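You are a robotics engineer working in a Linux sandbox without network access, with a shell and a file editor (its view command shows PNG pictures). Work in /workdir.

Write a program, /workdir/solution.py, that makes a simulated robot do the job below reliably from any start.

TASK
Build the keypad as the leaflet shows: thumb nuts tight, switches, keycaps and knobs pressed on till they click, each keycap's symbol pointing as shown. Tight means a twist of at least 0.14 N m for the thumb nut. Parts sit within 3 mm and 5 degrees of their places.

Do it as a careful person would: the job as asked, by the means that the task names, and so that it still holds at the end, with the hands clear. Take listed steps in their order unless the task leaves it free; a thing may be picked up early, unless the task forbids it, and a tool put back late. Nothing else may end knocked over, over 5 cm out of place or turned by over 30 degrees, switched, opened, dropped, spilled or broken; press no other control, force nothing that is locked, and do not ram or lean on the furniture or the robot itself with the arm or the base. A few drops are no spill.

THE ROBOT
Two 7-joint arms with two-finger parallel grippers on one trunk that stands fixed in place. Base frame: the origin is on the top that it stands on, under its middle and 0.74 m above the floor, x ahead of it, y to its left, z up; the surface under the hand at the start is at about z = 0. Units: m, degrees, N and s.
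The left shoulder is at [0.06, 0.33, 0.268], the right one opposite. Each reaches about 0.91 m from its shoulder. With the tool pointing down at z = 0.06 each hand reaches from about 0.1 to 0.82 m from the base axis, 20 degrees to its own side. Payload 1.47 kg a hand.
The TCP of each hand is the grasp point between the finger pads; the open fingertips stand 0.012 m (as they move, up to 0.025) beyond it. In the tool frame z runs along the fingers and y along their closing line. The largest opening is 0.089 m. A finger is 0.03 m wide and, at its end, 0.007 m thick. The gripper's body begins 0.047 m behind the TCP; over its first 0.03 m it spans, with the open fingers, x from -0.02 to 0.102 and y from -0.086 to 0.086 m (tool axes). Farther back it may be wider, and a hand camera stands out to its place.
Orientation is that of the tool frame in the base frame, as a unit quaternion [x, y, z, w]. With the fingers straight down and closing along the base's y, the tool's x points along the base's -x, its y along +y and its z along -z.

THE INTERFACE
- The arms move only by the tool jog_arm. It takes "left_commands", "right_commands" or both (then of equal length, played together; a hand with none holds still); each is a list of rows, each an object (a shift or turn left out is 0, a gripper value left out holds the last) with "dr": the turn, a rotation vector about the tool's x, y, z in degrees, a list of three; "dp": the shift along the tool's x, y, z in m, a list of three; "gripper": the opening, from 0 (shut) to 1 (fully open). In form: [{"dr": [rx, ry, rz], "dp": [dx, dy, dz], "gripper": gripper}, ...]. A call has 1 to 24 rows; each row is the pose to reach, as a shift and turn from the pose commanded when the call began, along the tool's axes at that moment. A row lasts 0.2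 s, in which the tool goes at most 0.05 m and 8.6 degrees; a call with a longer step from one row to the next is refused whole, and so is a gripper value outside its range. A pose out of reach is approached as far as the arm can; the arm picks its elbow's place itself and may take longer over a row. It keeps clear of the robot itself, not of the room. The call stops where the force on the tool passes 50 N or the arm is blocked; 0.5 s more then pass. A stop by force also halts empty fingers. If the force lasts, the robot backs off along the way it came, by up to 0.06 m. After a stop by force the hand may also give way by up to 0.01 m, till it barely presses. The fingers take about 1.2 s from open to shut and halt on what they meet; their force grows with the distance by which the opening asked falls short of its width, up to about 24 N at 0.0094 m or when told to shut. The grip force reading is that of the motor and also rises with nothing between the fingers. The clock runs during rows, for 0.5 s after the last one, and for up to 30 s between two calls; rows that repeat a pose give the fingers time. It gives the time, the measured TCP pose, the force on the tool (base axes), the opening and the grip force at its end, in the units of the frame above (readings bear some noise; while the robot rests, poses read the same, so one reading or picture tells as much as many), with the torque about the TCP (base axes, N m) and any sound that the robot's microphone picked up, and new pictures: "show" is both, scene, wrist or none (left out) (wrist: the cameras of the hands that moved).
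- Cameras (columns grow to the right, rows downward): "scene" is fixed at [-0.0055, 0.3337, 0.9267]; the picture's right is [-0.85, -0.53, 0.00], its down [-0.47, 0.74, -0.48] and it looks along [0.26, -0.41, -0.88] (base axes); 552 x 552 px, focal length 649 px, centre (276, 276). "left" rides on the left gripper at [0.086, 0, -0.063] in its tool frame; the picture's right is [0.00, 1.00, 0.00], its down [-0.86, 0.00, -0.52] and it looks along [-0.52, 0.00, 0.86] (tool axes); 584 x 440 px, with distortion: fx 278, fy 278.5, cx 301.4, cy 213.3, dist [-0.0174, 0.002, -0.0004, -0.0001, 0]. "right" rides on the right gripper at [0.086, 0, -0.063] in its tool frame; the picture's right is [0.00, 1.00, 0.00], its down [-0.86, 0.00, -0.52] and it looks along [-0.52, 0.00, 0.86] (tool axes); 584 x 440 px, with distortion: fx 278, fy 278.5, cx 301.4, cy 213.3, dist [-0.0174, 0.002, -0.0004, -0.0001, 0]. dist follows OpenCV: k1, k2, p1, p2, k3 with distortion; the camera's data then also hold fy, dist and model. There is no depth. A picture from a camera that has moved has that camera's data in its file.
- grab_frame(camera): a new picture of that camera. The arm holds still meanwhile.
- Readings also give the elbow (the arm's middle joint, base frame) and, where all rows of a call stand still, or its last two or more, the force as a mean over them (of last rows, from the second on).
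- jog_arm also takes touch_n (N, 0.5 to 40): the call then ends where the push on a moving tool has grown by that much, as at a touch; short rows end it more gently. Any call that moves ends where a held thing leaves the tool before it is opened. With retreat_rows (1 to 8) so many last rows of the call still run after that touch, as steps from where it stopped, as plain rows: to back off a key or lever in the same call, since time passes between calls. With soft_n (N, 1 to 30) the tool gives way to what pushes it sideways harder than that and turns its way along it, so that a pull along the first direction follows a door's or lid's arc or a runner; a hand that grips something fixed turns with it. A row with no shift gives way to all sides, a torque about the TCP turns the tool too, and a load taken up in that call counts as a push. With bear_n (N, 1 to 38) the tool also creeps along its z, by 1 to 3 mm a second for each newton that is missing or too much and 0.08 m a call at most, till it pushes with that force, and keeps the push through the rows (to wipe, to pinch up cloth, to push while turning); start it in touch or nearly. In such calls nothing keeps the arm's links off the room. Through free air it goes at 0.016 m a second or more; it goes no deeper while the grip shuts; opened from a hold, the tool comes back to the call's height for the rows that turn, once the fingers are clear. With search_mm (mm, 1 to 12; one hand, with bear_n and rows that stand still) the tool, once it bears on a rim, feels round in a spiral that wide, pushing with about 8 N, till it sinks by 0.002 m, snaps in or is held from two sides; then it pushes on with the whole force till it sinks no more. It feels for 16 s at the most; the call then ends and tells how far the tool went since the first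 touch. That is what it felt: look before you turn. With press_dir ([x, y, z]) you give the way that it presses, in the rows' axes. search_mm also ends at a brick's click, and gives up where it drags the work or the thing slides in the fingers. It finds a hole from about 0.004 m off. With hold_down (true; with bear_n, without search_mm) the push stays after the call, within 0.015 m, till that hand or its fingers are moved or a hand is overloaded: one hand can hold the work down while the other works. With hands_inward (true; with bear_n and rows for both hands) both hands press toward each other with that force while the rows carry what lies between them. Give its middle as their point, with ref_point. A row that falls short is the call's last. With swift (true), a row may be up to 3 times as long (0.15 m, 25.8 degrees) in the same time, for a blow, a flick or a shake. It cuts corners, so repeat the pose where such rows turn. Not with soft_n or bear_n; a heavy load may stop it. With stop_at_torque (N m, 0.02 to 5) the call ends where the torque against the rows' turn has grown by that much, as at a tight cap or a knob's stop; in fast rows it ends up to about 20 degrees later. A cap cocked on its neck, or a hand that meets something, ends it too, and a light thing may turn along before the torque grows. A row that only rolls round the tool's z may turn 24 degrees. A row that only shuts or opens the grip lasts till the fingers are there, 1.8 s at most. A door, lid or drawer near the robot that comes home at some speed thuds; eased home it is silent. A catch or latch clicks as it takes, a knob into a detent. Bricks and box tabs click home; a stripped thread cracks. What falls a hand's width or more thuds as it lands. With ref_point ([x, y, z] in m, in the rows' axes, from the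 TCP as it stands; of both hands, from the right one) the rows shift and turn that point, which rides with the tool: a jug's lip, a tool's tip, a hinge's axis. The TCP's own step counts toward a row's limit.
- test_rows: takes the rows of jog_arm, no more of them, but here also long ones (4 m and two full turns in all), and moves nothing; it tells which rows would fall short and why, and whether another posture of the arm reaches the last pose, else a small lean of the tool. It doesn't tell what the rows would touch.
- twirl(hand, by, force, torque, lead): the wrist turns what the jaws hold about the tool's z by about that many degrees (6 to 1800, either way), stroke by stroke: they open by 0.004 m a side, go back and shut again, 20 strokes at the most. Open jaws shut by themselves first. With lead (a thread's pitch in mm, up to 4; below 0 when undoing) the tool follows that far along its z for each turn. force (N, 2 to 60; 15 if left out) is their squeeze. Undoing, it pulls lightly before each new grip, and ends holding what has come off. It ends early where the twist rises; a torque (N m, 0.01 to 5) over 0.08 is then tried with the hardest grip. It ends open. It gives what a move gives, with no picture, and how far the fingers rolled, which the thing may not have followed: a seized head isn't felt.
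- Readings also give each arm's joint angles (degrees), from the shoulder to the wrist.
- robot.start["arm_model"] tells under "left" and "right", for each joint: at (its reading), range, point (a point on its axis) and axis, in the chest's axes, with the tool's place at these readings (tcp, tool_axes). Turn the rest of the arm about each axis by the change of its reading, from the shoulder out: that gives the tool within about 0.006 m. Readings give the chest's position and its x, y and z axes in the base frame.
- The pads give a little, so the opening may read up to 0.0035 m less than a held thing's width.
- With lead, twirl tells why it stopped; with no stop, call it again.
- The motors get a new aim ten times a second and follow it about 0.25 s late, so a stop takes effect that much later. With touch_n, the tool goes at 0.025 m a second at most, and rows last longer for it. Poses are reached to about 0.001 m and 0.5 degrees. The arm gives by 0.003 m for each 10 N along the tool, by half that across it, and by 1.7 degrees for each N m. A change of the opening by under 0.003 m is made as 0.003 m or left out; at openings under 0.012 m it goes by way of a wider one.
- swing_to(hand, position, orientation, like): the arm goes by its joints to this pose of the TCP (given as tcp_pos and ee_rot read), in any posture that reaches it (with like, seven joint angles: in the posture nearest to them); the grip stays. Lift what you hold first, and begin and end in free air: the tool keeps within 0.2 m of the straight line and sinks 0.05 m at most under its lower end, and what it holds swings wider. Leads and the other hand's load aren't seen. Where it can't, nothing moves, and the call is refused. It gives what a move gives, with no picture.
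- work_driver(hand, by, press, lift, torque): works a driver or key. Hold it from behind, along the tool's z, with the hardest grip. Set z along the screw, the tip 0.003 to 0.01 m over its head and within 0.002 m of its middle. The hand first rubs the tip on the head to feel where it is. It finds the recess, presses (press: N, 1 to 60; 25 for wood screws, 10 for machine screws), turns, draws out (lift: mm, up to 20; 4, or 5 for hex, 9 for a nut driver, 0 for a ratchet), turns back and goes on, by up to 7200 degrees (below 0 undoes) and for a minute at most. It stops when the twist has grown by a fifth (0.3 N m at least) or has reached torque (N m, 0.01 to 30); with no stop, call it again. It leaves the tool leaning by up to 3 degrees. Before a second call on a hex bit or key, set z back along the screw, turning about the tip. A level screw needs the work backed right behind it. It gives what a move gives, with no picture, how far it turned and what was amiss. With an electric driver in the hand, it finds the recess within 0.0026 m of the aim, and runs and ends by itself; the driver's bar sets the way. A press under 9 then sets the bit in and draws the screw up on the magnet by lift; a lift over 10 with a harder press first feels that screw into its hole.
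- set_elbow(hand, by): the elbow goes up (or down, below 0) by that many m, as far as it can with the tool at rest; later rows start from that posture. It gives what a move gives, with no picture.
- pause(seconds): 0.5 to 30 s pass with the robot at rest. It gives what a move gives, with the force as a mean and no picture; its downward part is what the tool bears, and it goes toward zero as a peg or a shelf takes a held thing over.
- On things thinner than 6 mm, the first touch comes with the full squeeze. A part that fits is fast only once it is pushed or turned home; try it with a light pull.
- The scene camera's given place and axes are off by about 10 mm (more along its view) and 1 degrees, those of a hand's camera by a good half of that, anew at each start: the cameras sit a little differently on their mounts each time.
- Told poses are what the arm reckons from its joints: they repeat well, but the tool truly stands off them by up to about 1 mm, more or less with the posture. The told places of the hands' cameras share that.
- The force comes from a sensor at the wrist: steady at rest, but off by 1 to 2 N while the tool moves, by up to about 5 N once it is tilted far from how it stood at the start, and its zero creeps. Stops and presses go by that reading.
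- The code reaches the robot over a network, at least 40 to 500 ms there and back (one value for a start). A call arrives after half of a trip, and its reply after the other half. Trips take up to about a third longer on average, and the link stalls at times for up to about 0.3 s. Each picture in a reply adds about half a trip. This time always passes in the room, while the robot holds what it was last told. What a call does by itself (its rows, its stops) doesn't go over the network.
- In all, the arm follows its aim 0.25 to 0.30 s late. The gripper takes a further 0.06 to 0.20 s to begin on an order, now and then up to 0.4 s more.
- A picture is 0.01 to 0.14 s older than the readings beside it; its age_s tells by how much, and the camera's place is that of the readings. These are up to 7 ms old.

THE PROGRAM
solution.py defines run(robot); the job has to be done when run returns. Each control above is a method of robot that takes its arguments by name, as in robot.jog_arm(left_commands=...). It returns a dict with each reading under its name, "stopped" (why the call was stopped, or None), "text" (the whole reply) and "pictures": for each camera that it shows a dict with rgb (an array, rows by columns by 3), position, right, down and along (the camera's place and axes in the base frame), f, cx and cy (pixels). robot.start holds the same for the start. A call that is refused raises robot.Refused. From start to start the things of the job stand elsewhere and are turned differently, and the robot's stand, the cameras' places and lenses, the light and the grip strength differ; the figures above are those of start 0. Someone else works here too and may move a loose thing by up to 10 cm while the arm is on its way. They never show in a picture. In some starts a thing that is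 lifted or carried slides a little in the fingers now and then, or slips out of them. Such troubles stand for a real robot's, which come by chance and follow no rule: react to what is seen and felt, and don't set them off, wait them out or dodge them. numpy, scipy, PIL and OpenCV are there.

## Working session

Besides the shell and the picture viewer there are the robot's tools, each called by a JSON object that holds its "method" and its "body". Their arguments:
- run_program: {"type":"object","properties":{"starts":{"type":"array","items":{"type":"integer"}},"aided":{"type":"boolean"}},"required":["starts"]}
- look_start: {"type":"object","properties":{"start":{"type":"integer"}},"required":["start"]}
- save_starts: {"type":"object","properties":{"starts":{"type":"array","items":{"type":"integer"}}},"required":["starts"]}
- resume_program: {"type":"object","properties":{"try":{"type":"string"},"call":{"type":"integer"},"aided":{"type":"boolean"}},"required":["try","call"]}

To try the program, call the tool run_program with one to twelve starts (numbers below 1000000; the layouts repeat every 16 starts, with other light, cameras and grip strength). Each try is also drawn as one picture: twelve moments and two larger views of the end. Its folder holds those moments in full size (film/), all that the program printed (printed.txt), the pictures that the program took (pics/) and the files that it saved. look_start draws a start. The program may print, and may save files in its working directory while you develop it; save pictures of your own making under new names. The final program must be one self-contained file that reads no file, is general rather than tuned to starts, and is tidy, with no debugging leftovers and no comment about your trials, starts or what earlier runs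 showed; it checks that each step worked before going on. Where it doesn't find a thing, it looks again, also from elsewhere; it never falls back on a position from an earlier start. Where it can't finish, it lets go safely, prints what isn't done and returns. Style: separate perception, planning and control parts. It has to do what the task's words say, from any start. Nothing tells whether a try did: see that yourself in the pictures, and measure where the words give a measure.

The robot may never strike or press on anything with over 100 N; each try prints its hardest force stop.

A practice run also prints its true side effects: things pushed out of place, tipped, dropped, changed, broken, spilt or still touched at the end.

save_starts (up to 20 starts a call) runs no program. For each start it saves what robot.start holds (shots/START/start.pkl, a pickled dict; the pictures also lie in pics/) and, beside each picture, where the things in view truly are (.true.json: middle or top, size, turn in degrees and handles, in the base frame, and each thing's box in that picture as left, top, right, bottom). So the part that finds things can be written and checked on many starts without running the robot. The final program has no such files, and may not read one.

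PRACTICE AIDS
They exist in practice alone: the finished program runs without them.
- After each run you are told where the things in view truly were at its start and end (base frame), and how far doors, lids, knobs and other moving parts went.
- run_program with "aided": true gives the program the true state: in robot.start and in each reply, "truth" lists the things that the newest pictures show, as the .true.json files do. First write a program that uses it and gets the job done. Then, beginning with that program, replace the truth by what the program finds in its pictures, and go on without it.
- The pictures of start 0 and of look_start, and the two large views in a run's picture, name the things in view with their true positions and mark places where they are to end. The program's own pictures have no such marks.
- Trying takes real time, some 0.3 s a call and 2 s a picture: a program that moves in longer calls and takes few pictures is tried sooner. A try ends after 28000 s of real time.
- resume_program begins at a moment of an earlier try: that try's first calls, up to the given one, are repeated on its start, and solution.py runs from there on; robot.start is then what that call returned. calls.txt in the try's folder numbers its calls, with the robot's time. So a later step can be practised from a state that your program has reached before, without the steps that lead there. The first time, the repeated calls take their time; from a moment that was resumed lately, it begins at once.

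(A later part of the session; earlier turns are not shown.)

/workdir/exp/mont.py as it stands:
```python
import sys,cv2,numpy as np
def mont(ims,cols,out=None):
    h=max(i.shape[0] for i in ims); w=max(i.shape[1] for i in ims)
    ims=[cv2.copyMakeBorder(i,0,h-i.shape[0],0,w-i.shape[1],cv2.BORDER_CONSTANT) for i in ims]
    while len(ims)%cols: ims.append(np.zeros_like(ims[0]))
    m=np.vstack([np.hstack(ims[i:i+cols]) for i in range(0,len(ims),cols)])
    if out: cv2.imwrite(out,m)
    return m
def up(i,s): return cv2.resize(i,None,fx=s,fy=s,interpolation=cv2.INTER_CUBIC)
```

```bash
cd /workdir && cat src/g_job.py
```

```text
# ==========================================================================
# The job
# ==========================================================================

# Poses of the left hand as x, y, z and heading; those of the right hand mirror them.
SURVEY = ((0.30, 0.33, 0.22, 100), (0.36, 0.25, 0.22, 30), (0.36, 0.03, 0.22, 0),
          (0.24, 0.14, 0.22, 100), (0.22, 0.22, 0.24, 180), (0.13, 0.11, 0.24, 190),
          (0.33, 0.06, 0.22, 200), (0.33, 0.08, 0.22, 265))
PARKING = (0.3, 0.5, 0.3, 120)
ATTEMPTS = 10
GRIP_PUSH, TIP_PUSH = 22, 34
NUT_TORQUE = 0.2


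def mirrored(hand, x, y, z, yaw):
    side = 1 if hand == "left" else -1
    return tool_pose((x, side * y, z), side * yaw)


class Job:
    def __init__(self, robot):
        self.arms = {hand: Arm(robot, hand) for hand in HANDS}
        self.room, self.troubles = Room(), (Setback, robot.Refused)
        self.surveys, self.stale = 0, True
        self.busy_hand = None

    # ---- Getting about and taking stock

    def straighten(self, arm):
        """Takes a hand high into the open air, and sets its arm's posture right."""
        place = open_air(arm.hand, arm.aim, 0.22)
        if arm.fly([place], Obstacles(self.room)) is None:
            arm.rise(max(0.22 - arm.aim[2, 3], 0))
        arm.swing(place)

    def fly(self, arm, ends, obstacles):
        """Takes a hand to the first of the poses that is in reach, if need be in a fresh posture."""
        end = arm.fly(ends, obstacles)
        if end is None:
            self.straighten(arm)
            end = arm.fly(ends, obstacles)
        if end is None:
            raise Setback("a place is out of the arm's reach")
        return end

    def park(self, arm):
        place = mirrored(arm.hand, *PARKING)
        if gap(arm.aim, place) > 0.01:
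            self.fly(arm, [place], Obstacles(self.room))

    def use(self, hand):
        """The arm of that hand, in a good posture and with the other one out of its way."""
        arm, self.busy_hand = self.arms[hand], hand
        self.park(self.arms[HANDS[hand == "left"]])
        if arm.twisted:
            self.straighten(arm)
        return arm

    def survey(self, site=None):
        """Looks the table over with both hands, each time from slightly other places."""
        turns, rise = (0, 12, -12)[self.surveys % 3], (0, 0.02)[self.surveys // 3 % 2]
        obstacles, views = Obstacles(self.room), {hand: [] for hand in HANDS}
        for hand in sorted(HANDS, key=lambda hand: hand != self.busy_hand):
            arm = self.use(hand)
            for x, y, z, yaw in SURVEY:
                if arm.fly([mirrored(hand, x, y, z + rise, yaw + turns)], obstacles) is not None:
                    if arm.opening < FULL_OPENING - 0.002:
                        arm.grip(FULL_OPENING)
                    views[hand].append(arm.look())
        if not self.surveys:
            calibrate(views)
        self.surveys += 1
        self.room.read(views["left"] + views["right"], site)
        self.find_strays(views["left"] + views["right"])
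        self.stale = False

    def find_strays(self, views):
        """Has a closer look at the small parts that may have fallen, and for those missing."""
        room = self.room
        for part in [part for part in room.loose if part.doubtful]:
            room.loose.remove(part)
            self.examine(part)
        if PLATE_SITE in room.fitted:
            for kind in filter(room.missing, SMALL):
                for part in room.suspects(kind, views):
                    if room.has_room_for(part):
                        self.examine(part)
        room.map_clutter(views)

    def examine(self, part):
        """Looks at a small part from three sides; if it is really there, it joins the loose ones."""
        room, views, place = self.room, [], part.middle
        obstacles = Obstacles(room)
        plans = {hand: viewpoints(hand, place, obstacles) for hand in HANDS}
        hand = min(HANDS, key=lambda hand: plans[hand][0] + (hand != self.busy_hand))
        arm, stops = self.use(hand), plans[hand][1]
        for stop in stops[::1 if wrist_angle(hand, arm.aim) < 180 else -1]:
            if arm.fly([stop], obstacles) is not None:
                views.append(arm.look())
        if views and part.look_round(views, room.blockers_near(part)) and room.has_room_for(part):
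            room.loose.append(part)
        else:
            room.mirages.append((part.kind, place))

    def persist(self, step, site=None):
        """Runs a step till it works; after each setback, frees the hands and takes stock."""
        for _ in range(ATTEMPTS):
            try:
                if self.stale:
                    self.free_hands()
                    self.survey(site)
                step(site)
                return True
            except self.troubles as trouble:
                print(f"Trying again, as {trouble}.")
                self.stale = True
        return False

    def free_hands(self):
        for arm in self.arms.values():
            if arm.aim[2, 3] < 0.09:
                arm.back_off(0.04)
            if arm.load:
                self.set_down(self.use(arm.hand))

    # ---- Taking parts and setting them down

    def choose(self, parts, site):
        """The best of the parts and the best grasp for it that an arm can really reach."""
        options = [(grasp, part) for part in parts for grasp in grasps(
            part, site, self.room, Obstacles(self.room, part), self.busy_hand)[:60]]
        obstacles = Obstacles(self.room)
        for grasp, part in sorted(options, key=lambda option: option[0].cost)[:60]:
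            arm, above = self.use(grasp.hand), backed_off(grasp.tool)
            margin = shift(*2 * MM * unit(SHOULDERS[arm.hand] - above[:2, 3])) @ grasp.tool
            there, onward = routes(arm.hand, arm.aim, above, arm.outline, obstacles)[0], [above]
            if grasp.purpose == "fit":
                goal = self.goal(site, grasp.spin, invert(grasp.tool) @ part.pose, site.z)
                onward += routes(arm.hand, above, backed_off(goal), arm.outline, obstacles)[0] + [goal]
            if arm.reaches(there, [margin], onward):
                return part, grasp
        raise Setback(f"no grasp for the {parts[0].name} is in reach")

    def take(self, part, grasp):
        """Picks a part up; tells False, with the hand still empty, if it lies another way round."""
        arm, room, views = self.arms[grasp.hand], self.room, []
        obstacles, blockers, tool = Obstacles(room), room.blockers_near(part), grasp.tool
        part.doubtful = True
        room.failed_grasps.append(tool)
        self.fly(arm, list(lookouts(grasp, part, obstacles)), obstacles)
        arm.grip(grasp.opening)
        for last_look in (False, True):
            before = part.middle
            views.append(arm.look())
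            if not part.look_closer(views, blockers):
                room.mirages.append((part.kind, before))
                raise Setback(f"the {part.name} isn't where it was")
            if np.linalg.norm(rotation_vector(invert(before) @ part.middle)) > 25:
                room.failed_grasps.pop()
                return False
            tool = carried_along(tool, before, part.middle)
            if not last_look:
                arm.move(backed_off(tool))
                if arm.creep([backed_off(tool, 0.02)], 5):
                    raise Setback(f"something is in the way of the hand at the {part.name}")
        if arm.creep([backed_off(tool, 0.017), backed_off(tool, 0), tool], 4):
            if separation(arm.pose, tool) > 3 * MM:
                raise Setback(f"something is in the way of the fingers at the {part.name}")
            arm.rise(0.7 * MM)
        arm.grip(0)
        if not 0.6 * grasp.width < arm.opening < grasp.width + 3 * MM:
            arm.release(0.012)
            raise Setback(f"the fingers didn't close on the {part.name}")
        held = invert(tool) @ part.pose
        held[:3, 3] += (invert(arm.pose) @ tool)[:3, 3] * (1, 0, 1)
        quality, seen = see_in_hand(part, held, arm.look(), resting=True)
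        if quality < 0.3 and grasp.purpose == "fit":
            arm.release(0.012)
            raise Setback(f"the {part.name} doesn't sit right in the fingers")
        arm.load = Load(part, arm.opening, seen if part.kind in WIDE else held, seen)
        room.take_away(part)
        room.failed_grasps.pop()
        arm.back_off()
        return True

    def set_down(self, arm, flip=False):
        load, room = arm.load, self.room
        places = resting_places(load, arm.hand, arm.aim, room, flip)
        obstacles = Obstacles(room, load.part)
        while places:
            above = self.fly(arm, [shift(z=0.03) @ place for place in places[:8]], obstacles)
            goal = shift(z=-0.03) @ above
            arm.move(shift(z=0.02) @ goal)
            arm.creep([shift(z=-4 * MM) @ goal], 2)
            if arm.pose[2, 3] - goal[2, 3] < 6 * MM:
                break
            arm.rise(0.03)
            places = [place for place in places if gap(place, goal) > 0.04]
        pose = arm.pose @ load.held
        if flip or not load.part.toppled:
            middle = pose @ load.part.shape.middle
            pose = flat_pose(*middle[:2, 3], 0, heading(arm.pose) if flip else yaw_of(pose))
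        load.part.pose = pose
        arm.release(0.012)
        arm.rise()
        if flip:
            self.examine(load.part)
        elif load.part is not room.case:
            room.loose.append(load.part)

    def move_aside(self, part):
        for cover in self.room.lying_on(part):
            self.move_aside(cover)
        part, grasp = self.choose([part], None)
        if self.take(part, grasp):
            self.set_down(self.arms[grasp.hand], grasp.purpose == "flip")

    def fetch(self, site):
        """Gets a part for a site into a hand, in a grip that can fit it: (arm, spin)."""
        room = self.room
        for _ in range(6):
            parts = [part for part in room.loose if part.kind == site.kind]
            if not parts:
                raised = [part for part in room.loose if part.kind in ("board", "plate")
                          and part.corners[:, 2].max() > part.shape.size[2] + 4 * MM]
                if raised and (self.surveys > 1 or site.kind in LARGE):
                    self.move_aside(min(raised, key=lambda part: part.kind == "plate"))
                room.mirages = [mirage for mirage in room.mirages if mirage[0] != site.kind]
                raise Setback(f"no {site.name} is in sight")
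            free = [part for part in parts if not room.lying_on(part)]
            if not free:
                self.move_aside(room.lying_on(parts[0])[0])
                self.survey(site)
                continue
            part, grasp = self.choose(free, site)
            if self.take(part, grasp):
                if grasp.purpose == "fit":
                    return self.arms[grasp.hand], grasp.spin
                self.set_down(self.arms[grasp.hand], grasp.purpose == "flip")
        raise Setback(f"the {site.name} can't be held in a way to fit it")

    # ---- Working at the keypad

    def goal(self, site, spin, held, z):
        """The tool pose that holds a part over its site, with its foot at a height in mm."""
        return (self.room.case.pose @ shift(site.x * MM, site.y * MM, z * MM) @ turn("z", spin)
                @ invert(held))

    def height(self, arm):
        """How many millimetres the foot of an arm's load is above that of the case."""
        return ((arm.pose @ arm.load.held)[2, 3] - self.room.case.pose[2, 3]) / MM

    def sight(self, arm):
        """Checks how the load sits in the fingers; gives the view, for what lies behind it."""
        load, view = arm.load, arm.look()
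        quality, seen = see_in_hand(load.part, load.seen, view, resting=False)
        slide = invert(load.seen) @ seen
        length, angle = np.linalg.norm(slide[:3, 3]), np.linalg.norm(rotation_vector(slide))
        if quality < 0.3 or abs(arm.opening - load.width) > 1.2 * MM:
            raise Setback(f"the {load.part.name} has shifted in the fingers")
        if load.part.kind in WIDE or length > 0.7 * MM or angle > 2.5:
            load.held, load.seen = load.held @ slide, seen
        view.hide_behind(load.part.shape, arm.pose @ load.held)
        return view

    def hover(self, arm, site, spin):
        """Brings the load over its site, with a fresh look at both on the way.

        A wide load hides the keypad, so the camera looks past it from either side.
        """
        def goal(z, aside=0.0):
            return shift(*aside * self.room.case.pose[:3, 1]) @ self.goal(site, spin, arm.load.held, z)

        obstacles = Obstacles(self.room)
        if site.kind in WIDE:
            sides = sorted((goal(site.rim + 15, aside) for aside in (0.045, -0.045)),
                           key=lambda side: gap(side, arm.aim))
            safe = [side for side in sides if obstacles.risk(transform(side, arm.outline)) < 3]
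            first = self.fly(arm, safe + [goal(site.rim + 15)], obstacles)
            views = [self.sight(arm)]
            if len(safe) == 2 and first is safe[0] and arm.reaches(straight_path(first, safe[1])):
                arm.move(safe[1])
                views.append(self.sight(arm))
            arm.move(goal(site.rim + 15))
        else:
            self.fly(arm, [goal(52)], obstacles)
            arm.move(goal(site.rim + 8))
            views = [self.sight(arm)]
        if not self.room.track_keypad(views):
            raise Setback("the keypad isn't where it was")

    def lower(self, arm, site, spin):
        """Lets the load down till it bears in its site; on a rim, it feels round for the way in."""
        heights = {}
        for spot in feeling(site.kind, heights):
            x, y, yaw = arm.trim + spot
            above, below = (self.goal(site, spin, arm.load.held, z) @ flat_pose(x * MM, y * MM, 0, yaw)
                            for z in (site.rim + 2.5, site.z - 2))
            arm.creep([above, below], 3)
            if self.height(arm) > site.rim + 2.5:
                raise Setback(f"something lies in the way of the {site.name}")
            may_slide = site.kind in WIDE + ("nut",) or self.height(arm) < site.rim - 1
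            if may_slide and self.height(arm) > site.entered:
                arm.creep([below], 9 if site in CLICK_SITES else 7)
            heights[spot] = self.height(arm)
            if heights[spot] <= site.entered:
                arm.trim += 0.7 * np.array(spot) * (site.kind in SMALL)
                return
            arm.rise((site.rim + 3 - heights[spot]) * MM)
        arm.trim[:] = 0
        raise Setback(f"the {site.name} doesn't find its way in")

    def tuck_in(self, arm, site, spin):
        """Sets one end of the load into a pocket that has no bevel to guide it, lets go, and
        nudges it from either side so that the other end drops in too."""
        load = arm.load
        arm.creep([self.goal(site, spin, load.held @ invert(pose), site.rim)
                   for pose in tucked_in(load.part.shape.size)], 7)
        if self.height(arm) > site.rim + 3:
            raise Setback(f"something lies in the way of the {site.name}")
        arm.release(0.007)
        tips = (invert(load.held) @ shift(z=tip_reach(arm.opening)))[2, 3] / MM
        skimming = self.goal(site, spin, load.held, site.rim + 1.5 - tips)
        arm.creep([skimming @ shift(y=side * MM) for side in (0, 5.5, -5.5, 0)], 4)

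    def bring(self, site):
        """Fetches a part and lets it down into its site; gives the arm."""
        self.clear_keypad()
        arm, spin = self.fetch(site)
        self.hover(arm, site, spin)
        (self.tuck_in if site is WEIGHT_SITE else self.lower)(arm, site, spin)
        return arm

    def over(self, site, z):
        """Takes an empty hand over a site, with its fingertips at z (mm); gives its arm."""
        def cost(option):
            hand, tool = option
            return (fitting_cost(hand, tool, 0.022, self.room, obstacles)
                    + (hand != self.busy_hand)
                    + abs(wrist_angle(hand, tool) - wrist_angle(hand, self.arms[hand].aim)) / 300)

        obstacles = Obstacles(self.room)
        options = [(hand, self.room.case.pose @ tool_pose(
            (site.x * MM, site.y * MM, z * MM + tip_reach(0.02)), yaw))
            for hand in HANDS for yaw in range(0, 360, 90)]
        for hand, tool in sorted(options, key=cost):
            arm = self.use(hand)
            if arm.fly([tool], obstacles) is not None:
                return arm
        raise Setback(f"the place of the {site.name} is out of reach")

    def check(self, arm, site):
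        """Looks at a site from where the hand is: the part there, with its offset from the seat."""
        view, room = arm.look(), self.room
        cover = [] if site in room.fitted else Part(site.kind, room.case.pose @ site.seat).blockers
        if site.kind in SMALL and not room.track_keypad([view], blockers=cover):
            raise Setback("the keypad isn't where it was")
        part = room.inspect(site, [view])
        if part is None:
            raise Setback(f"the {site.name} isn't in its place")
        if site not in room.fitted:
            room.on_site = part
        return invert(room.case.pose @ site.seat) @ part.pose

    def feel_top(self, arm, lowest):
        """Shuts the empty fingers and lets them down; gives the height (mm) at which they touch."""
        def tips():
            return (arm.pose[2, 3] - tip_reach(0) - self.room.case.pose[2, 3]) / MM

        arm.grip(0)
        arm.creep([shift(z=(lowest - tips()) * MM) @ arm.aim], 3)
        return tips()

    def lies_flat(self, arm, site):
        """Whether a large part is home; the weight looks too much like its pocket, and is felt."""
        if site is not WEIGHT_SITE:
            offset = self.check(arm, site)
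            return np.linalg.norm(offset[:3, 3]) < 2.5 * MM and tilt_of(offset) < 2
        arm = self.over(site, 38)
        top = self.feel_top(arm, CASE_TOP - 5)
        arm.rise()
        return abs(top - CASE_TOP) < 2.4

    def clear_keypad(self):
        if self.room.case is None:
            raise Setback("the case isn't in sight")
        for part in self.room.lying_on(self.room.case):
            self.move_aside(part)

    # ---- The steps of the leaflet

    def place_case(self, _):
        self.clear_keypad()
        if not workable(self.room.case.pose, self.room):
            self.move_aside(self.room.case)
            self.survey()

    def lay_in(self, site):
        room = self.room
        if room.on_site is None:
            arm = self.bring(site)
            arm.release(0.012)
            arm.rise()
        else:
            arm = self.over(site, 80)
        if not self.lies_flat(arm, site):
            self.survey(site)
            if room.on_site:
                part, room.on_site = room.on_site, None
                room.loose.append(part)
                self.move_aside(part)
            raise Setback(f"the {site.name} didn't lie flat in its place")
        room.take_in(site)

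    def screw(self, site, leave=0.0):
        """Turns a nut down till so many millimetres are left; with none, till it is tight."""
        tight = False
        for _ in range(8):
            arm = self.over(site, 55)
            arm.grip(0.032)
            rest = self.check(arm, site)[2, 3] / MM
            if rest < leave + 0.6 if leave else tight and rest < 1.5:
                return
            tips = (site.z + rest + SMALL_HOLDS["nut"][0]) * MM + tip_reach(0.022)
            tool = self.room.case.pose @ tool_pose(
                (site.x * MM, site.y * MM, tips), heading(invert(self.room.case.pose) @ arm.pose))
            arm.move(shift(z=0.016) @ tool)
            if arm.creep([shift(z=0.013) @ tool, tool], 4):
                raise Setback("something is in the way of the fingers at the thumb nut")
            turns = (rest - leave if leave else rest + 1.5) / NUT_PITCH
            tight = arm.twirl(np.clip(360 * turns, 180, 1000), NUT_TORQUE)
            arm.rise(0.025)
        raise Setback("a thumb nut doesn't run down")

    def start_nut(self, site):
        """The first nut stays well short of the plate, which it would lever off the other stud."""
        if self.room.on_site is None:
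            arm = self.bring(site)
            arm.twirl(1000, NUT_TORQUE)
            arm.rise(0.025)
        self.screw(site, 2.0 if site == NUT_SITES[0] else 1.0)
        self.room.take_in(site)

    def tighten_nuts(self, _):
        for site in NUT_SITES + NUT_SITES[:1]:
            self.screw(site)

    def click_on(self, site):
        """Presses a part home in the grip; if it doesn't click, then with the fingertips."""
        clicked = False
        if self.room.on_site is None:
            arm = self.bring(site)
            clicked = arm.reports("snap") or arm.press(GRIP_PUSH)
            arm.release(0.007)
            arm.rise(0.03)
            self.check(arm, site)
        if not clicked:
            arm = self.over(site, 60)
            self.feel_top(arm, site.z)
            clicked = arm.reports("snap") or arm.press(TIP_PUSH)
            arm.rise(0.02)
            arm.grip(0.03)
            if self.check(arm, site)[2, 3] > 0.6 * MM and not clicked:
                raise Setback(f"the {site.name} didn't click")
        self.room.take_in(site)

    def steps(self):
        yield "the case", self.place_case, None
        for site in (WEIGHT_SITE, BOARD_SITE, PLATE_SITE):
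            yield f"the {site.name}", self.lay_in, site
        yield "a look at what the large parts hid", self.survey, None
        for site in NUT_SITES:
            yield "a thumb nut", self.start_nut, site
        yield "tightening the thumb nuts", self.tighten_nuts, None
        for site in CLICK_SITES:
            yield f"a {site.name}", self.click_on, site

    def build(self):
        """Goes through the steps; gives the names of those that aren't done."""
        steps = list(self.steps())
        while steps and self.persist(*steps[0][1:]):
            steps.pop(0)
        return [name for name, _, _ in steps]

    def withdraw(self):
        """Lets go of all, if need be right where the hand is, and takes the hands away."""
        with contextlib.suppress(*self.troubles):
            self.free_hands()
        for arm in self.arms.values():
            with contextlib.suppress(*self.troubles):
                if arm.load:
                    arm.creep([shift(z=-arm.aim[2, 3]) @ arm.aim], 2)
                    arm.release(0.012)
                    arm.rise()
                self.park(arm)


def run(robot):
    job = Job(robot)
    undone = job.build()
    job.withdraw()
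    print("Not done: " + ", ".join(undone) if undone else "The keypad is built.")
```

```bash
cd /workdir && cat src/d_room.py
```

```text
# ==========================================================================
# Perception: what lies where
# ==========================================================================

@dataclass(eq=False)
class Part:
    """A doubtful part has been handled or has turned up in a new place, and may have toppled."""
    kind: str
    pose: np.ndarray
    doubtful: bool = False

    @property
    def name(self):
        return NAMES[self.kind]

    @property
    def shape(self):
        return SHAPES[self.kind]

    @property
    def corners(self):
        return transform(self.pose, self.shape.corners)

    @property
    def middle(self):
        return self.pose @ self.shape.middle

    @property
    def toppled(self):
        return self.pose[2, 2] < np.cos(np.radians(45 if self.kind in LARGE else 20))

    @property
    def blockers(self):
        return [(solid, self.pose) for solid in self.shape.solids]

    def look_closer(self, views, blockers):
        """Fits the part afresh in one close view or two; tells whether the last one shows it."""
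        if self.kind in LARGE:
            level = tilt_of(self.pose) < 0.01
            pose, rise = settle(self.pose) if level else (self.pose, 3)
            poses = [refine(self.shape, pose, views, play(5, rise, 3 * (not level), 5),
                            (10, 8, 6, 4, 3, 2, 1.5, 1.5), blockers)] * len(views)
        elif len(views) == 1 and tilt_of(self.pose) < 3 and not self.toppled:
            poses = [fit_upright(self.kind, self.pose, views, 8, blockers)[1]]
        else:
            freedom = play(3, 0.05, 0, 8 * (self.kind not in ROUND or self.toppled))
            poses = [refine(self.shape, search(self.shape, self.pose, [view], grid(2, 0.5), 1.0,
                                               blockers)[0][1], [view], freedom, (2, 1.5, 1.5), blockers)
                     for view in views]
        marks = [support(self.shape, pose, [view], blockers) for pose, view in zip(poses, views)]
        seen = marks[-1] > (0.33 if self.kind in LARGE else max(0.36, 0.6 * marks[0]))
        if seen:
            self.pose = make_pose(poses[0][:3, :3], np.mean([pose[:3, 3] for pose in poses], 0))
        return seen

    def look_round(self, views, blockers):
        """Finds how a small part lies, from views on several sides; tells whether they show it."""
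        quality, self.pose = fit_tumbled(self.kind, self.middle[:3, 3], views, 8, blockers)
        if tilt_of(self.pose) < 3 and not self.toppled:
            level = flat_pose(*self.pose[:3, 3], yaw_of(self.pose))
            quality, self.pose = fit_upright(self.kind, level, views, 1, blockers)
        self.doubtful = False
        return quality > 0.42 and colour_share(self, views, blockers) > 0.4


def colour_share(part, views, blockers=()):
    """How much of a part's body shows its colour in the views, leaving glare out."""
    spread = np.linspace(-0.35, 0.35, 6)
    top = part.shape.solids[0].high[0, 2] if part.kind in LARGE else part.shape.size[2]
    points = transform(part.pose, np.array(list(itertools.product(spread, spread, (0.3, 0.7))))
                       * (*part.shape.size[:2], top))
    values = []
    for view in views:
        pixels = view.project(points[view.sees(points, blockers)])
        pixels = pixels[sample(view.rgb, pixels).max(-1, initial=0) < 245]
        values += list(likeness(sample(tint_picture(view), pixels), part.kind) > 0.1)
    return np.mean(values) if values else 1.0


def see_in_hand(part, held, view, resting):
    """Fits a held part near a pose in the tool's frame: (support, pose in that frame)."""
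    if part.kind in WIDE:
        freedom, reaches = play(5, 3, 5, 5), (8, 6, 4, 3, 2, 1.5, 1.5)
    else:
        freedom = play(2, 0, 0, 0) if resting else play(0.03, 2, 1, 0)  # The jaws keep it square.
        reaches = (4, 3, 2, 1.5, 1.5)
    pose = refine(part.shape, view.tool @ held, [view], freedom, reaches)
    return support(part.shape, pose, [view]), invert(view.tool) @ pose


def calibrate(views):
    """Finds each camera's mount and colour cast from its views of the fingers and large parts."""
    for own in views.values():
        calibrate_on_fingers(own)
        own[0].lens.grey = find_grey(own)
    parts, every = [], sum(views.values(), [])
    for kind in ("board", "plate", "case", "weight"):
        quality, pose = find_large(kind, every, [b for part in parts for b in part.blockers])
        if quality > 0.5:
            parts.append(Part(kind, pose))
    for own in views.values():
        calibrate_on_parts(own, [(part.shape, part.pose) for part in parts])


class Room:
    """What is known of the table: the keypad so far, the loose parts and the clutter."""

    def __init__(self):
        self.case, self.keypad, self.fitted = None, case_shape(), []
        self.loose, self.on_site = [], None
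        self.clutter = np.zeros(MAP_SIZE, np.float32)
        self.failed_grasps, self.mirages = [], []

    def next_site(self, kind):
        return next((site for site in SITES if site.kind == kind and site not in self.fitted), None)

    def missing(self, kind):
        """How many parts of a kind are neither fitted nor known to lie anywhere."""
        known = self.fitted + self.loose + [part for part in (self.case, self.on_site) if part]
        return COUNTS[kind] - sum(thing.kind == kind for thing in known)

    def believable(self, kind, pose):
        """False for a place where close looks have twice found no such part."""
        return sum(kind == sought and gap(pose, place) < 0.008 for sought, place in self.mirages) < 2

    def take_in(self, site):
        self.fitted.append(site)
        self.on_site = None
        self.keypad.add(SHAPES[site.kind], site.seat)

    def take_away(self, part):
        """Notes that a part is lifted; if it was propped up, the prop is still there."""
        if part in self.loose:
            self.loose.remove(part)
        prop = transform(part.pose, part.shape.solids[0].low)[:, 2].max()
        if part.kind in LARGE and prop > 5 * MM:
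            area = cv2.fillConvexPoly(np.zeros(MAP_SIZE, np.float32),
                                      footprint(part.shape, part.pose), float(prop))
            self.clutter = np.maximum(self.clutter, cv2.dilate(area, disc(0.03)))

    def blockers(self, but=None):
        keypad = [] if self.case is None or but is self.case else self.keypad.solids
        others = [part for part in self.loose + [self.on_site] if part and part is not but]
        return ([(solid, self.case.pose) for solid in keypad]
                + [blocker for part in others for blocker in part.blockers])

    def blockers_near(self, part):
        middle, reach = part.middle[:3, 3], np.linalg.norm(part.shape.size) / 2 + 0.04
        return [(solid, pose) for solid, pose in self.blockers(part)
                if solid.depth(transform(invert(pose), middle)) > -reach]

    def lying_on(self, part):
        """The loose parts that cover a part, wholly or partly."""
        def cells(body):
            mask = np.zeros(MAP_SIZE, np.uint8)
            return cv2.fillConvexPoly(mask, footprint(body.shape, body.pose), 1) > 0

        def height(body, points):
            if body.kind in SMALL:
                return body.middle[2, 3]
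            origin, normal = body.pose[:3, 3], body.pose[:3, 2]
            return origin[2] - (points.mean(0) - origin[:2]) @ normal[:2] / normal[2]

        mine, covers = cells(part), []
        for other in self.loose:
            shared = MAP_POINTS[mine & cells(other)]
            if other is not part and len(shared) > 25 and (height(other, shared)
                                                           > height(part, shared) + 2 * MM):
                covers.append(other)
        return covers

    def track_keypad(self, views, guess=None, blockers=()):
        """Fits the keypad afresh near where it was; tells whether the views show it."""
        guess = self.case.pose if guess is None else guess
        pose = refine(self.keypad, guess, views, play(5, 1, 0, 2), (8, 6, 4, 3, 2, 1.5, 1.5),
                      blockers, flat_pose(*guess[:2, 3], 0, yaw_of(guess)))
        seen = support(self.keypad, pose, views, blockers) > 0.36
        if seen:
            self.case.pose = pose
        return seen

    def find_keypad(self, views):
        """Finds the keypad again, wherever it has been moved, by the part that lies on top."""
        if self.track_keypad(best_views(views, self.keypad, self.case.pose, 5)):
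            return True
        top = next((site.kind for site in (PLATE_SITE, BOARD_SITE) if site in self.fitted), "case")
        pose = find_large(top, views)[1]
        if pose is None:
            return False
        pose = flat_pose(*pose[:2, 3], 0, yaw_of(pose))
        return self.track_keypad(best_views(views, self.keypad, pose, 5), stripe_side(pose, views))

    def inspect(self, site, views):
        """The part that stands in or on a site, if the views show one."""
        shape, seat, others = SHAPES[site.kind], self.case.pose @ site.seat, []
        if site.kind in LARGE:
            pose = refine(shape, seat, views, play(3, 5, 3, 3), (6, 5, 4, 3, 2, 1.5, 1.5))
        else:
            others = [blocker for other in self.fitted if other != site
                      for blocker in Part(other.kind, self.case.pose @ other.seat).blockers]
            rises = np.outer(np.arange(-1, site.rim - site.z + 1, 0.5), (0, 0, MM))
            pose = refine(shape, search(shape, seat, views, rises, 1.0, others)[0][1], views,
                          play(0.5, 2, 0, 3 * (site.kind not in ROUND)), (2, 1.5, 1.5), others)
        part = Part(site.kind, pose)
        coloured = site.kind in ROUND or colour_share(part, views, others) > 0.25
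        sunk = pose[2, 3] < seat[2, 3] - 2.5 * MM
        return part if coloured and not sunk and support(shape, pose, views, others) > 0.35 else None

    def add_large(self, kinds, views, floors=(0.0,)):
        for kind in filter(self.missing, kinds):
            believable = functools.partial(self.believable, kind)
            quality, pose = max((find_large(kind, views, self.blockers(), believable, floor)
                                 for floor in floors), key=by_score)
            if quality > 0.5 and kind == "case":
                self.case = Part(kind, stripe_side(pose, views))
            elif quality > 0.5:
                self.loose.append(Part(kind, pose))

    def read(self, views, site):
        """Takes stock of the table from views all over it, while work goes on at a site."""
        known, self.loose, self.on_site = self.loose, [], None
        if self.fitted:
            self.find_keypad(views)
        else:
            self.case = None
            self.add_large(("board", "plate", "case"), views)
        if self.case and site:
            near = best_views(views, SHAPES[site.kind], self.case.pose @ site.seat, 4)
            self.on_site = self.inspect(site, near)
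        self.add_large(("board", "plate") if self.fitted else ("weight",), views,
                       (0.0, CASE_TOP * MM) if site else (0.0,))
        for kind, pose in find_small(views, self.blockers()):
            if self.missing(kind) and self.believable(kind, pose):
                same = [part for part in known if part.kind == kind and not part.doubtful
                        and not part.toppled and gap(part.pose, pose) < 3 * MM]
                self.loose.append(Part(kind, pose, doubtful=bool(known) and not same))
        self.map_clutter(views)

    def map_clutter(self, views):
        self.clutter = np.float32(find_clutter(views, self.blockers()))

    def suspects(self, kind, views):
        """Where a small part may lie toppled, or on top of the keypad; the likeliest first."""
        parts = self.loose + [Part(site.kind, self.case.pose @ site.seat) for site in self.fitted]
        free = np.ones(MAP_SIZE, bool)
        for part in parts + [self.on_site]:
            if part and part.kind in SMALL:
                free &= np.linalg.norm(MAP_POINTS - part.middle[:2, 3], axis=-1) > 0.011
        for middle, radius in ROBOT_FEET:
            free &= np.linalg.norm(MAP_POINTS - middle, axis=-1) > radius
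        keypad = cv2.fillConvexPoly(np.zeros(MAP_SIZE, np.uint8),
                                    footprint(self.case.shape, self.case.pose), 1) > 0
        levels = [(0.008, free & ~keypad & (self.clutter < 0.05)), (0.035, free & keypad),
                  (0.048, keypad)]
        found = []
        for quality, pose in find_fallen(kind, views, self.blockers(), levels):
            part = Part(kind, pose, doubtful=True)
            quality *= colour_share(part, best_views(views, part.shape, pose, 4))
            if quality > 0.2 and self.believable(kind, part.middle):
                found.append((quality, part))
        return [part for _, part in sorted(found, key=by_score, reverse=True)]

    def has_room_for(self, part):
        """Whether a small part is missing, and no other one is known to be where it lies."""
        others = [Part(site.kind, self.case.pose @ site.seat) for site in self.fitted]
        return self.missing(part.kind) > 0 and all(
            np.linalg.norm((part.middle - other.middle)[:3, 3]) > 0.011
            for other in others + self.loose + [self.on_site] if other and other.kind in SMALL)
```

```bash
cd /workdir && cat exp/t41.py; cat exp/lib.py; cat exp/dev.py; cat exp/mk.sh; grep -n "804\b" runs/040_start18/log.txt | head; ls runs/040_start18 | head -80
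```

```text
from lib import *
v=get_view('040_start18',174); room=v.room; room.clutter=get_survey('040_start18',4)[0].clutter
part=[p for p in room.loose if p.kind=='blue'][0]; room.loose.remove(part)
held=invert(v.tool)@part.pose; load=Load(part,0.018,held,held)
pl=resting_places(load,'right',backed_off(v.tool),room,True); ob=Obstacles(room,part)
for g in pl[:6]:
    print(pp(invert(room.case.pose)@g@held)[:3],'head %.0f tilt %.0f wrist %.0f'%(heading(g),tilt_of(g),wrist_angle('right',g)),'risk %.1f strain %.1f'%(ob.hand_risk(g,0.03),strain('right',g)),'tcp',g[:3,3]*1e3)
g=min(pl,key=lambda g:np.linalg.norm(pp(invert(room.case.pose)@g@held)[:2]-(-131.8,-92.7)))
print('chosen',[i for i,x in enumerate(pl) if x is g])
for z in (-41,-77,-100,-150,-200,-270): print(z,transform(invert(room.case.pose)@g,np.array([[0,0,z*MM]]))*1e3)
P=transform(invert(room.case.pose)@g,hand_points(0.018))*1e3; m=(abs(P[:,0])<110)&(abs(P[:,1])<45); print(np.c_[P[m],hand_points(0.018)[m]*1e3][np.argsort(P[m][:,2])[:6]])
import sys,pickle,glob,time; sys.path.insert(0,'/workdir/exp')
for f in sorted(glob.glob('/workdir/src/[a-z]_*.py')): exec(compile(open(f).read(),f,'exec'))
from mont import *
np.set_printoptions(suppress=True,linewidth=200,precision=2)
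def draw(v,items,scale=3,box=None,col=None):
    im=cv2.resize((255*(v.rgb[:,:,::-1]/255.)**0.7).astype(np.uint8),None,fx=scale,fy=scale,interpolation=cv2.INTER_CUBIC); U=[]
    for shape,pose in items:
        o=Outline(v,shape,pose); off,cl=o.measure(1.5)
        if len(off): U.append(o.pixels)
        for u,a,c in zip(o.pixels,off,cl): cv2.circle(im,tuple(np.round((u+0.5)*scale-0.5).astype(int)),1 if scale>2 else 0,(0,255,0) if abs(a)<0.9 and c>0.4 else (0,0,255),-1)
    if box:
        c=((U[0].min(0)+U[0].max(0))/2*scale) if U else np.array(im.shape[1::-1])/2; im=cv2.getRectSubPix(im,box,tuple(map(float,c)))
    return im
def load_views(run):
    L=pickle.load(open(f'/workdir/runs/{run}/log.pkl','rb')); lens={h:Lens() for h in HANDS}; V=[]
    for d in L:
        if d['hand'] in HANDS:
            v=View(d['pic'],lens[d['hand']],make_pose(d['R'],d['p']),d['w']); v.hand=d['hand']; v.name=d['name']; V.append(v)
    return L,V,lens
KIND={'keypad case':'case','switch plate':'plate','circuit board':'board','brass weight':'weight','key switch':'switch','thumb nut':'nut','dial knob':'knob'}
def truths(L):
    T={}
    for d in L:
        for t in d['truth'] or []:
            k=KIND.get(t['name'],t['name'].split()[0] if 'keycap' in t['name'] else None)
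            if k: T[k,tuple(t['centre'])]=dict(t,kind=k)
    return list(T.values())
SURVEYS=['004_start0']+['006_start%d'%s for s in (1,2,3,5,6,9,11,13,14,15)]
def survey(run):
    P=pickle.load(open('/workdir/exp/prep.pkl','rb'))[run]; L,V,lens=load_views(run)
    for h in HANDS: lens[h].mount=P['mount'][h]; lens[h].grey=P['grey'][h]
    return V,P['T'],P['large']
def rundir(run):
    import os
    return f'/workdir/runs/{run}' if os.path.isdir(f'/workdir/runs/{run}') else sorted(glob.glob(f'/workdir/runs/{run}*'))[-1]
def get_room(d):
    room=Room(); P=lambda p: None if p is None else Part(*p)
    room.case,room.loose=P(d['case']),[P(p) for p in d['loose']]; room.failed_grasps,room.mirages=d['failed'],d['mirages']
    for i in d['fitted']: room.take_in(SITES[i])
    room.on_site=P(d['on_site']); return room
def get_view(run,i,lens=None):
    d=pickle.load(open(f'{rundir(run)}/view{i:03d}.pkl','rb'))
    if lens is None: lens=Lens(); lens.mount,lens.grey=d['mount'],d['grey']
    elif isinstance(lens,dict): lens=lens[d['hand']]
    v=View(d['pic'],lens,d['tool'],d['opening']); v.d=d; v.hand=d['hand']; v.room=get_room(d['room']); v.index=i; return v
def get_survey(run,k):
    d=pickle.load(open(f'{rundir(run)}/survey{k}.pkl','rb')); lens={}
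    for h in HANDS: lens[h]=Lens(); lens[h].mount,lens[h].grey=d['lens'][h]
    room=get_room(d['room']); room.clutter=d['clutter']
    return room,[get_view(run,i,lens) for i in d['views']],lens
def pp(p): return np.r_[p[:3,3]*1e3,rotation_vector(p@turn('z',-yaw_of(p)))[:2],yaw_of(p)]

# ---------------------------------------------------------------- development only
import re, resource, pickle, os, time, traceback
np.set_printoptions(suppress=True, linewidth=220, precision=2)
KIND={'keypad case':'case','switch plate':'plate','circuit board':'board','brass weight':'weight','key switch':'switch','thumb nut':'nut','dial knob':'knob'}
def kind_of(t): return KIND.get(t['name'],t['name'].split()[0])
class Spy:
    def __init__(s, robot):
        s.r=robot; s.start=robot.start; s.Refused=robot.Refused; s.n=0; s.truth=robot.start.get('truth'); s.t=0
    def __getattr__(s, name):
        f=getattr(s.r,name)
        def call(**kw):
            s.n+=1
            try: r=f(**kw)
            except s.Refused as e: log('REFUSED',name,str(e)[:200]); raise
            if r.get('truth'): s.truth=r['truth']
            s.t=r.get('t',s.t)
            if name=='test_rows':
                if 'every row is in reach' not in r['text']: log('  short',re.sub(r'hand would fall short: row [\d, ]+ \(| \(1 is at the shoulder\)','',re.sub(r'\s+',' ',r['text']))[:80])
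            elif name!='grab_frame':
                ex=[l.replace("the force on the tool changed by as much as was asked; the commanded pose now lies on the row's line, as far along as the tool got",'touch').replace('; the commanded pose is now the measured one','') for l in r['text'].split('\n') if not l.startswith(('left_','right_','chest','t:','left joints','right joints','stops so far'))]
                h=kw.get('hand') or ('left' if 'left_commands' in kw else 'right')
                if ex or PRESSING or 'bear_n' in kw or 'touch_n' in kw or name!='jog_arm':
                    a=JOB.arms[h]; s_=''
                    if a.load and JOB.room.case is not None:
                        P=make_pose(Rotation.from_quat(r[h+'_ee_rot']).as_matrix(),r[h+'_tcp_pos']); s_='part %s'%pp(invert(JOB.room.case.pose)@P@a.load.held)
                    log('  ',name[:5],h[0],{k:v for k,v in kw.items() if 'commands' not in k and k not in('hand','lead','like','position','orientation')},'z %.1f'%(r[h+'_tcp_pos'][2]*1e3),'F',r[h+'_wrist_force'],'w %.1f'%(1e3*r[h+'_grip_width']),s_,[x[:200] for x in ex])
            return r
        return call
SPY=JOB=None; LOG=open('log.txt','w'); NV=[0]
def log(*a): print(f'[{SPY.n} {SPY.t:.0f}s v{NV[0]-1}]',*a,file=LOG,flush=True)
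def pp(p): return np.r_[p[:3,3]*1e3,rotation_vector(p@turn('z',-yaw_of(p)))[:2],yaw_of(p)]
def near_truth(part):
    T=[t for t in SPY.truth or [] if kind_of(t)==part.kind]
    if not T: return ''
    t=min(T,key=lambda t:np.linalg.norm(t['centre']-part.middle[:3,3])); return 'true d%s yaw %s tilt %s'%((t['centre']-part.middle[:3,3])*1e3,t['yaw'],t['tilt'])
def room_state(r):
    P=lambda p: None if p is None else (p.kind,p.pose,p.doubtful)
    return dict(case=P(r.case),fitted=[SITES.index(s) for s in r.fitted],loose=[P(p) for p in r.loose],on_site=P(r.on_site),failed=list(r.failed_grasps),mirages=list(r.mirages))
def hook(cls,name,after=None,before=None):
    f=getattr(cls,name) if not isinstance(cls,dict) else cls[name]
    def g(*a,**k):
        c=before(*a,**k) if before else None
        r=f(*a,**k)
        if after: after(r,c,*a,**k)
        return r
    if isinstance(cls,dict): cls[name]=g
    else: setattr(cls,name,g)
def _look(v,c,a):
    v.index=NV[0]; NV[0]+=1; L=a.load
    pickle.dump(dict(pic=v.picture,hand=a.hand,tool=v.tool,opening=v.opening,mount=a.lens.mount,grey=a.lens.grey,truth=SPY.truth,n=SPY.n,room=room_state(JOB.room),load=L and (L.part.kind,L.held,L.seen),joints=a.reading('joint angles')),open(f'view{v.index:03d}.pkl','wb'))
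hook(Arm,'look',_look)
def _follow(r,c,a,path,*x,**k):
    if not r and path and not a.reply['stopped']: log('  NOT ARRIVED',a.hand,pp(invert(path[-1])@a.pose),'J',a.reading('joint angles'),'rows',len(path))
hook(Arm,'follow',_follow)
def _closer(r,c,p,views,bl): log('  closer',p.kind,r,'sup %.2f'%support(p.shape,p.pose,views,bl),'d',pp(invert(c)@p.pose),'z %.1f'%(p.pose[2,3]*1e3),'col %.2f'%colour_share(p,views,bl),near_truth(p),
    *(['sym',np.array([w[0] for w in read_symbol(p.kind,p.pose,views[-1:],bl)[:2]])] if p.kind in CAP_COLOURS else []))
hook(Part,'look_closer',_closer,lambda p,*a:p.pose)
def _round(r,c,p,views,bl): log('  ROUND',p.kind,r,'views',[v.index for v in views],'sup %.2f'%support(p.shape,p.pose,views,bl),'col %.2f'%colour_share(p,views,bl),'from',c[:3,3]*1e3,'to',p.middle[:3,3]*1e3,'tilt %.0f'%np.degrees(np.arccos(np.clip(p.pose[2,2],-1,1))),near_truth(p))
hook(Part,'look_round',_round,lambda p,*a:p.middle)
def _track(r,c,room,views,guess=None,blockers=()): log('  track',r,'sup %.2f'%support(room.keypad,room.case.pose,views,blockers),'d',pp(invert(c)@room.case.pose)[[0,1,2,5]],'z %.1f'%(room.case.pose[2,3]*1e3))
hook(Room,'track_keypad',_track,lambda r,*a,**k:r.case.pose)
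def _inspect(r,c,room,site,views): log('  inspect',site.kind,*(['none'] if r is None else [pp(invert(room.case.pose@site.seat)@r.pose),'sup %.2f'%support(r.shape,r.pose,views),'col %.2f'%colour_share(r,views),near_truth(r)]))
hook(Room,'inspect',_inspect)
def _inhand(r,c,part,held,view,resting): log('  inhand',part.kind,'rest' if resting else 'air','sup %.2f'%r[0],'d(tool)',(r[1][:3,3]-held[:3,3])*1e3,rotation_vector(r[1]@invert(held)),near_truth(Part(part.kind,view.tool@r[1])))
hook(globals(),'see_in_hand',_inhand)
def _survey(r,c,job,site=None):
    room=job.room; log('SURVEY',job.surveys,'cpu %.0f'%(time.process_time()-c),'views',len(job.views),'mem',resource.getrusage(0).ru_maxrss>>10,'case',room.case and pp(room.case.pose)[[0,1,2,5]],'missing',{k:room.missing(k) for k in COUNTS if room.missing(k)},'odd',[(p.kind,pp(p.pose)) for p in room.loose if tilt_of(p.pose)>3 or p.toppled or p.pose[2,3]>0.004])
    pickle.dump(dict(room=room_state(room),clutter=room.clutter,views=job.views,lens={h:(a.lens.mount,a.lens.grey) for h,a in job.arms.items()}),open(f'survey{job.surveys}.pkl','wb'))
hook(Job,'survey',_survey,lambda *a:time.process_time())
hook(Job,'find_strays',None,lambda job,views:setattr(job,'views',[v.index for v in views]))
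PRESSING=[]; hook(Arm,'press',lambda r,c,a,f:(PRESSING.clear(),log('  PRESSED',f,r)),lambda *a:PRESSING.append(1))
def _choose(r,c,job,parts,site): p,g=r; log('CHOOSE',p.kind,pp(p.pose)[[0,1,2,5]],g.hand,g.purpose,'cost %.1f'%g.cost,'head %.0f wrist %.0f tilt %.0f'%(heading(g.tool),wrist_angle(g.hand,g.tool),tilt_of(g.tool)),'open %.0f'%(g.opening*1e3),'spin %.0f'%g.spin,'span %.3f'%stretch(g.hand,g.tool))
hook(Job,'choose',_choose)
hook(Job,'set_down',lambda r,c,job,arm,flip=False: log('SET DOWN',c.kind,pp(c.pose),'flip' if flip else ''),lambda job,arm,flip=False: arm.load.part)
hook(Job,'feel_top',lambda r,c,*a: log('  top %.1f'%r))
def _step(job,step,site=None):
    k=len(STEPS); STEPS.append(0); log('STEP',k,step.__name__,site and (site.kind,site.x,site.y),'call',SPY.n)
    pickle.dump(dict(n=SPY.n,room=room_state(job.room),clutter=job.room.clutter,surveys=job.surveys,stale=job.stale,busy=job.busy_hand,arms={h:(a.aim,a.aim_samples,a.lens.mount,a.lens.grey) for h,a in job.arms.items()}),open(f'step{k:02d}.pkl','wb'))
STEPS=[]; hook(Job,'persist',None,_step)
_si=Setback.__init__
def _sinit(s,*a): _si(s,*a); log('SETBACK',*a)
Setback.__init__=_sinit
def load_room(room,d):
    P=lambda p: None if p is None else Part(*p)
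    room.case,room.loose=P(d['case']),[P(p) for p in d['loose']]; room.failed_grasps,room.mirages=d['failed'],d['mirages']
    for i in d['fitted']: room.take_in(SITES[i])
    room.on_site=P(d['on_site'])
ATTEMPTS=4; RESUME=None; LAST=99; EXPERIMENT=None
_ji=Job.__init__
def _jinit(job,robot):
    global JOB; _ji(job,robot); JOB=job
    first=0
    if RESUME:
        first=RESUME[1]; d=pickle.load(open(f'/workdir/runs/{RESUME[0]}/step{first:02d}.pkl','rb')); SPY.n=d['n']; STEPS.extend([0]*first)
        load_room(job.room,d['room']); job.room.clutter=d['clutter']; job.surveys,job.stale,job.busy_hand=d['surveys'],d['stale'],d['busy']
        for h,a in job.arms.items(): a.aim,a.aim_samples,a.lens.mount,a.lens.grey=d['arms'][h]
    steps=list(job.steps())[first:LAST+1]; job.steps=lambda: steps
    if EXPERIMENT: EXPERIMENT(job)
Job.__init__=_jinit
_run=run
def run(robot):
    global SPY; SPY=Spy(robot); t0=time.time()
    try: _run(SPY)
    except Exception: log(traceback.format_exc()); print(traceback.format_exc()[-900:])
    log('END real %.0f cpu %.0f'%(time.time()-t0,time.process_time()))
#!/bin/bash
# mk.sh ["python lines"]: development build; mk.sh final: the plain program
cd /workdir
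if [ "$1" = final ]; then cat src/[a-g]_*.py > solution.py; else cat src/[a-g]_*.py exp/dev.py > solution.py; for l in "$@"; do if [ -f "$l" ]; then cat "$l"; else echo "$l"; fi >> solution.py; done; fi
python3 -m py_compile solution.py && python3 -m pyflakes solution.py 2>/dev/null | head
346:[804 1308s v174]    jog_a r {} z 50.0 F [-2.6, 0.5, 3.5] w 18.0 part [-131.78  -92.7    34.02  -76.14 -123.4    58.42] ['stopped in row 4 (right hand): the force on the tool passed its limit at 50 N (the readings are from after the stop)']
calls.txt
film
film.png
log.txt
pics
printed.txt
solution.py
step00.pkl
step01.pkl
step02.pkl
step03.pkl
step04.pkl
step05.pkl
step06.pkl
step07.pkl
step08.pkl
step09.pkl
step10.pkl
step11.pkl
step12.pkl
step13.pkl
step14.pkl
step15.pkl
step16.pkl
step17.pkl
step18.pkl
step19.pkl
step20.pkl
step21.pkl
survey1.pkl
survey2.pkl
survey3.pkl
survey4.pkl
survey5.pkl
view000.pkl
view001.pkl
view002.pkl
view003.pkl
view004.pkl
view005.pkl
view006.pkl
view007.pkl
view008.pkl
view009.pkl
view010.pkl
view011.pkl
view012.pkl
view013.pkl
view014.pkl
view015.pkl
view016.pkl
view017.pkl
view018.pkl
view019.pkl
view020.pkl
view021.pkl
view022.pkl
view023.pkl
view024.pkl
view025.pkl
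view026.pkl
view027.pkl
view028.pkl
view029.pkl
view030.pkl
view031.pkl
view032.pkl
view033.pkl
view034.pkl
view035.pkl
view036.pkl
view037.pkl
view038.pkl
view039.pkl
view040.pkl
view041.pkl
view042.pkl
view043.pkl
view044.pkl
view045.pkl
```

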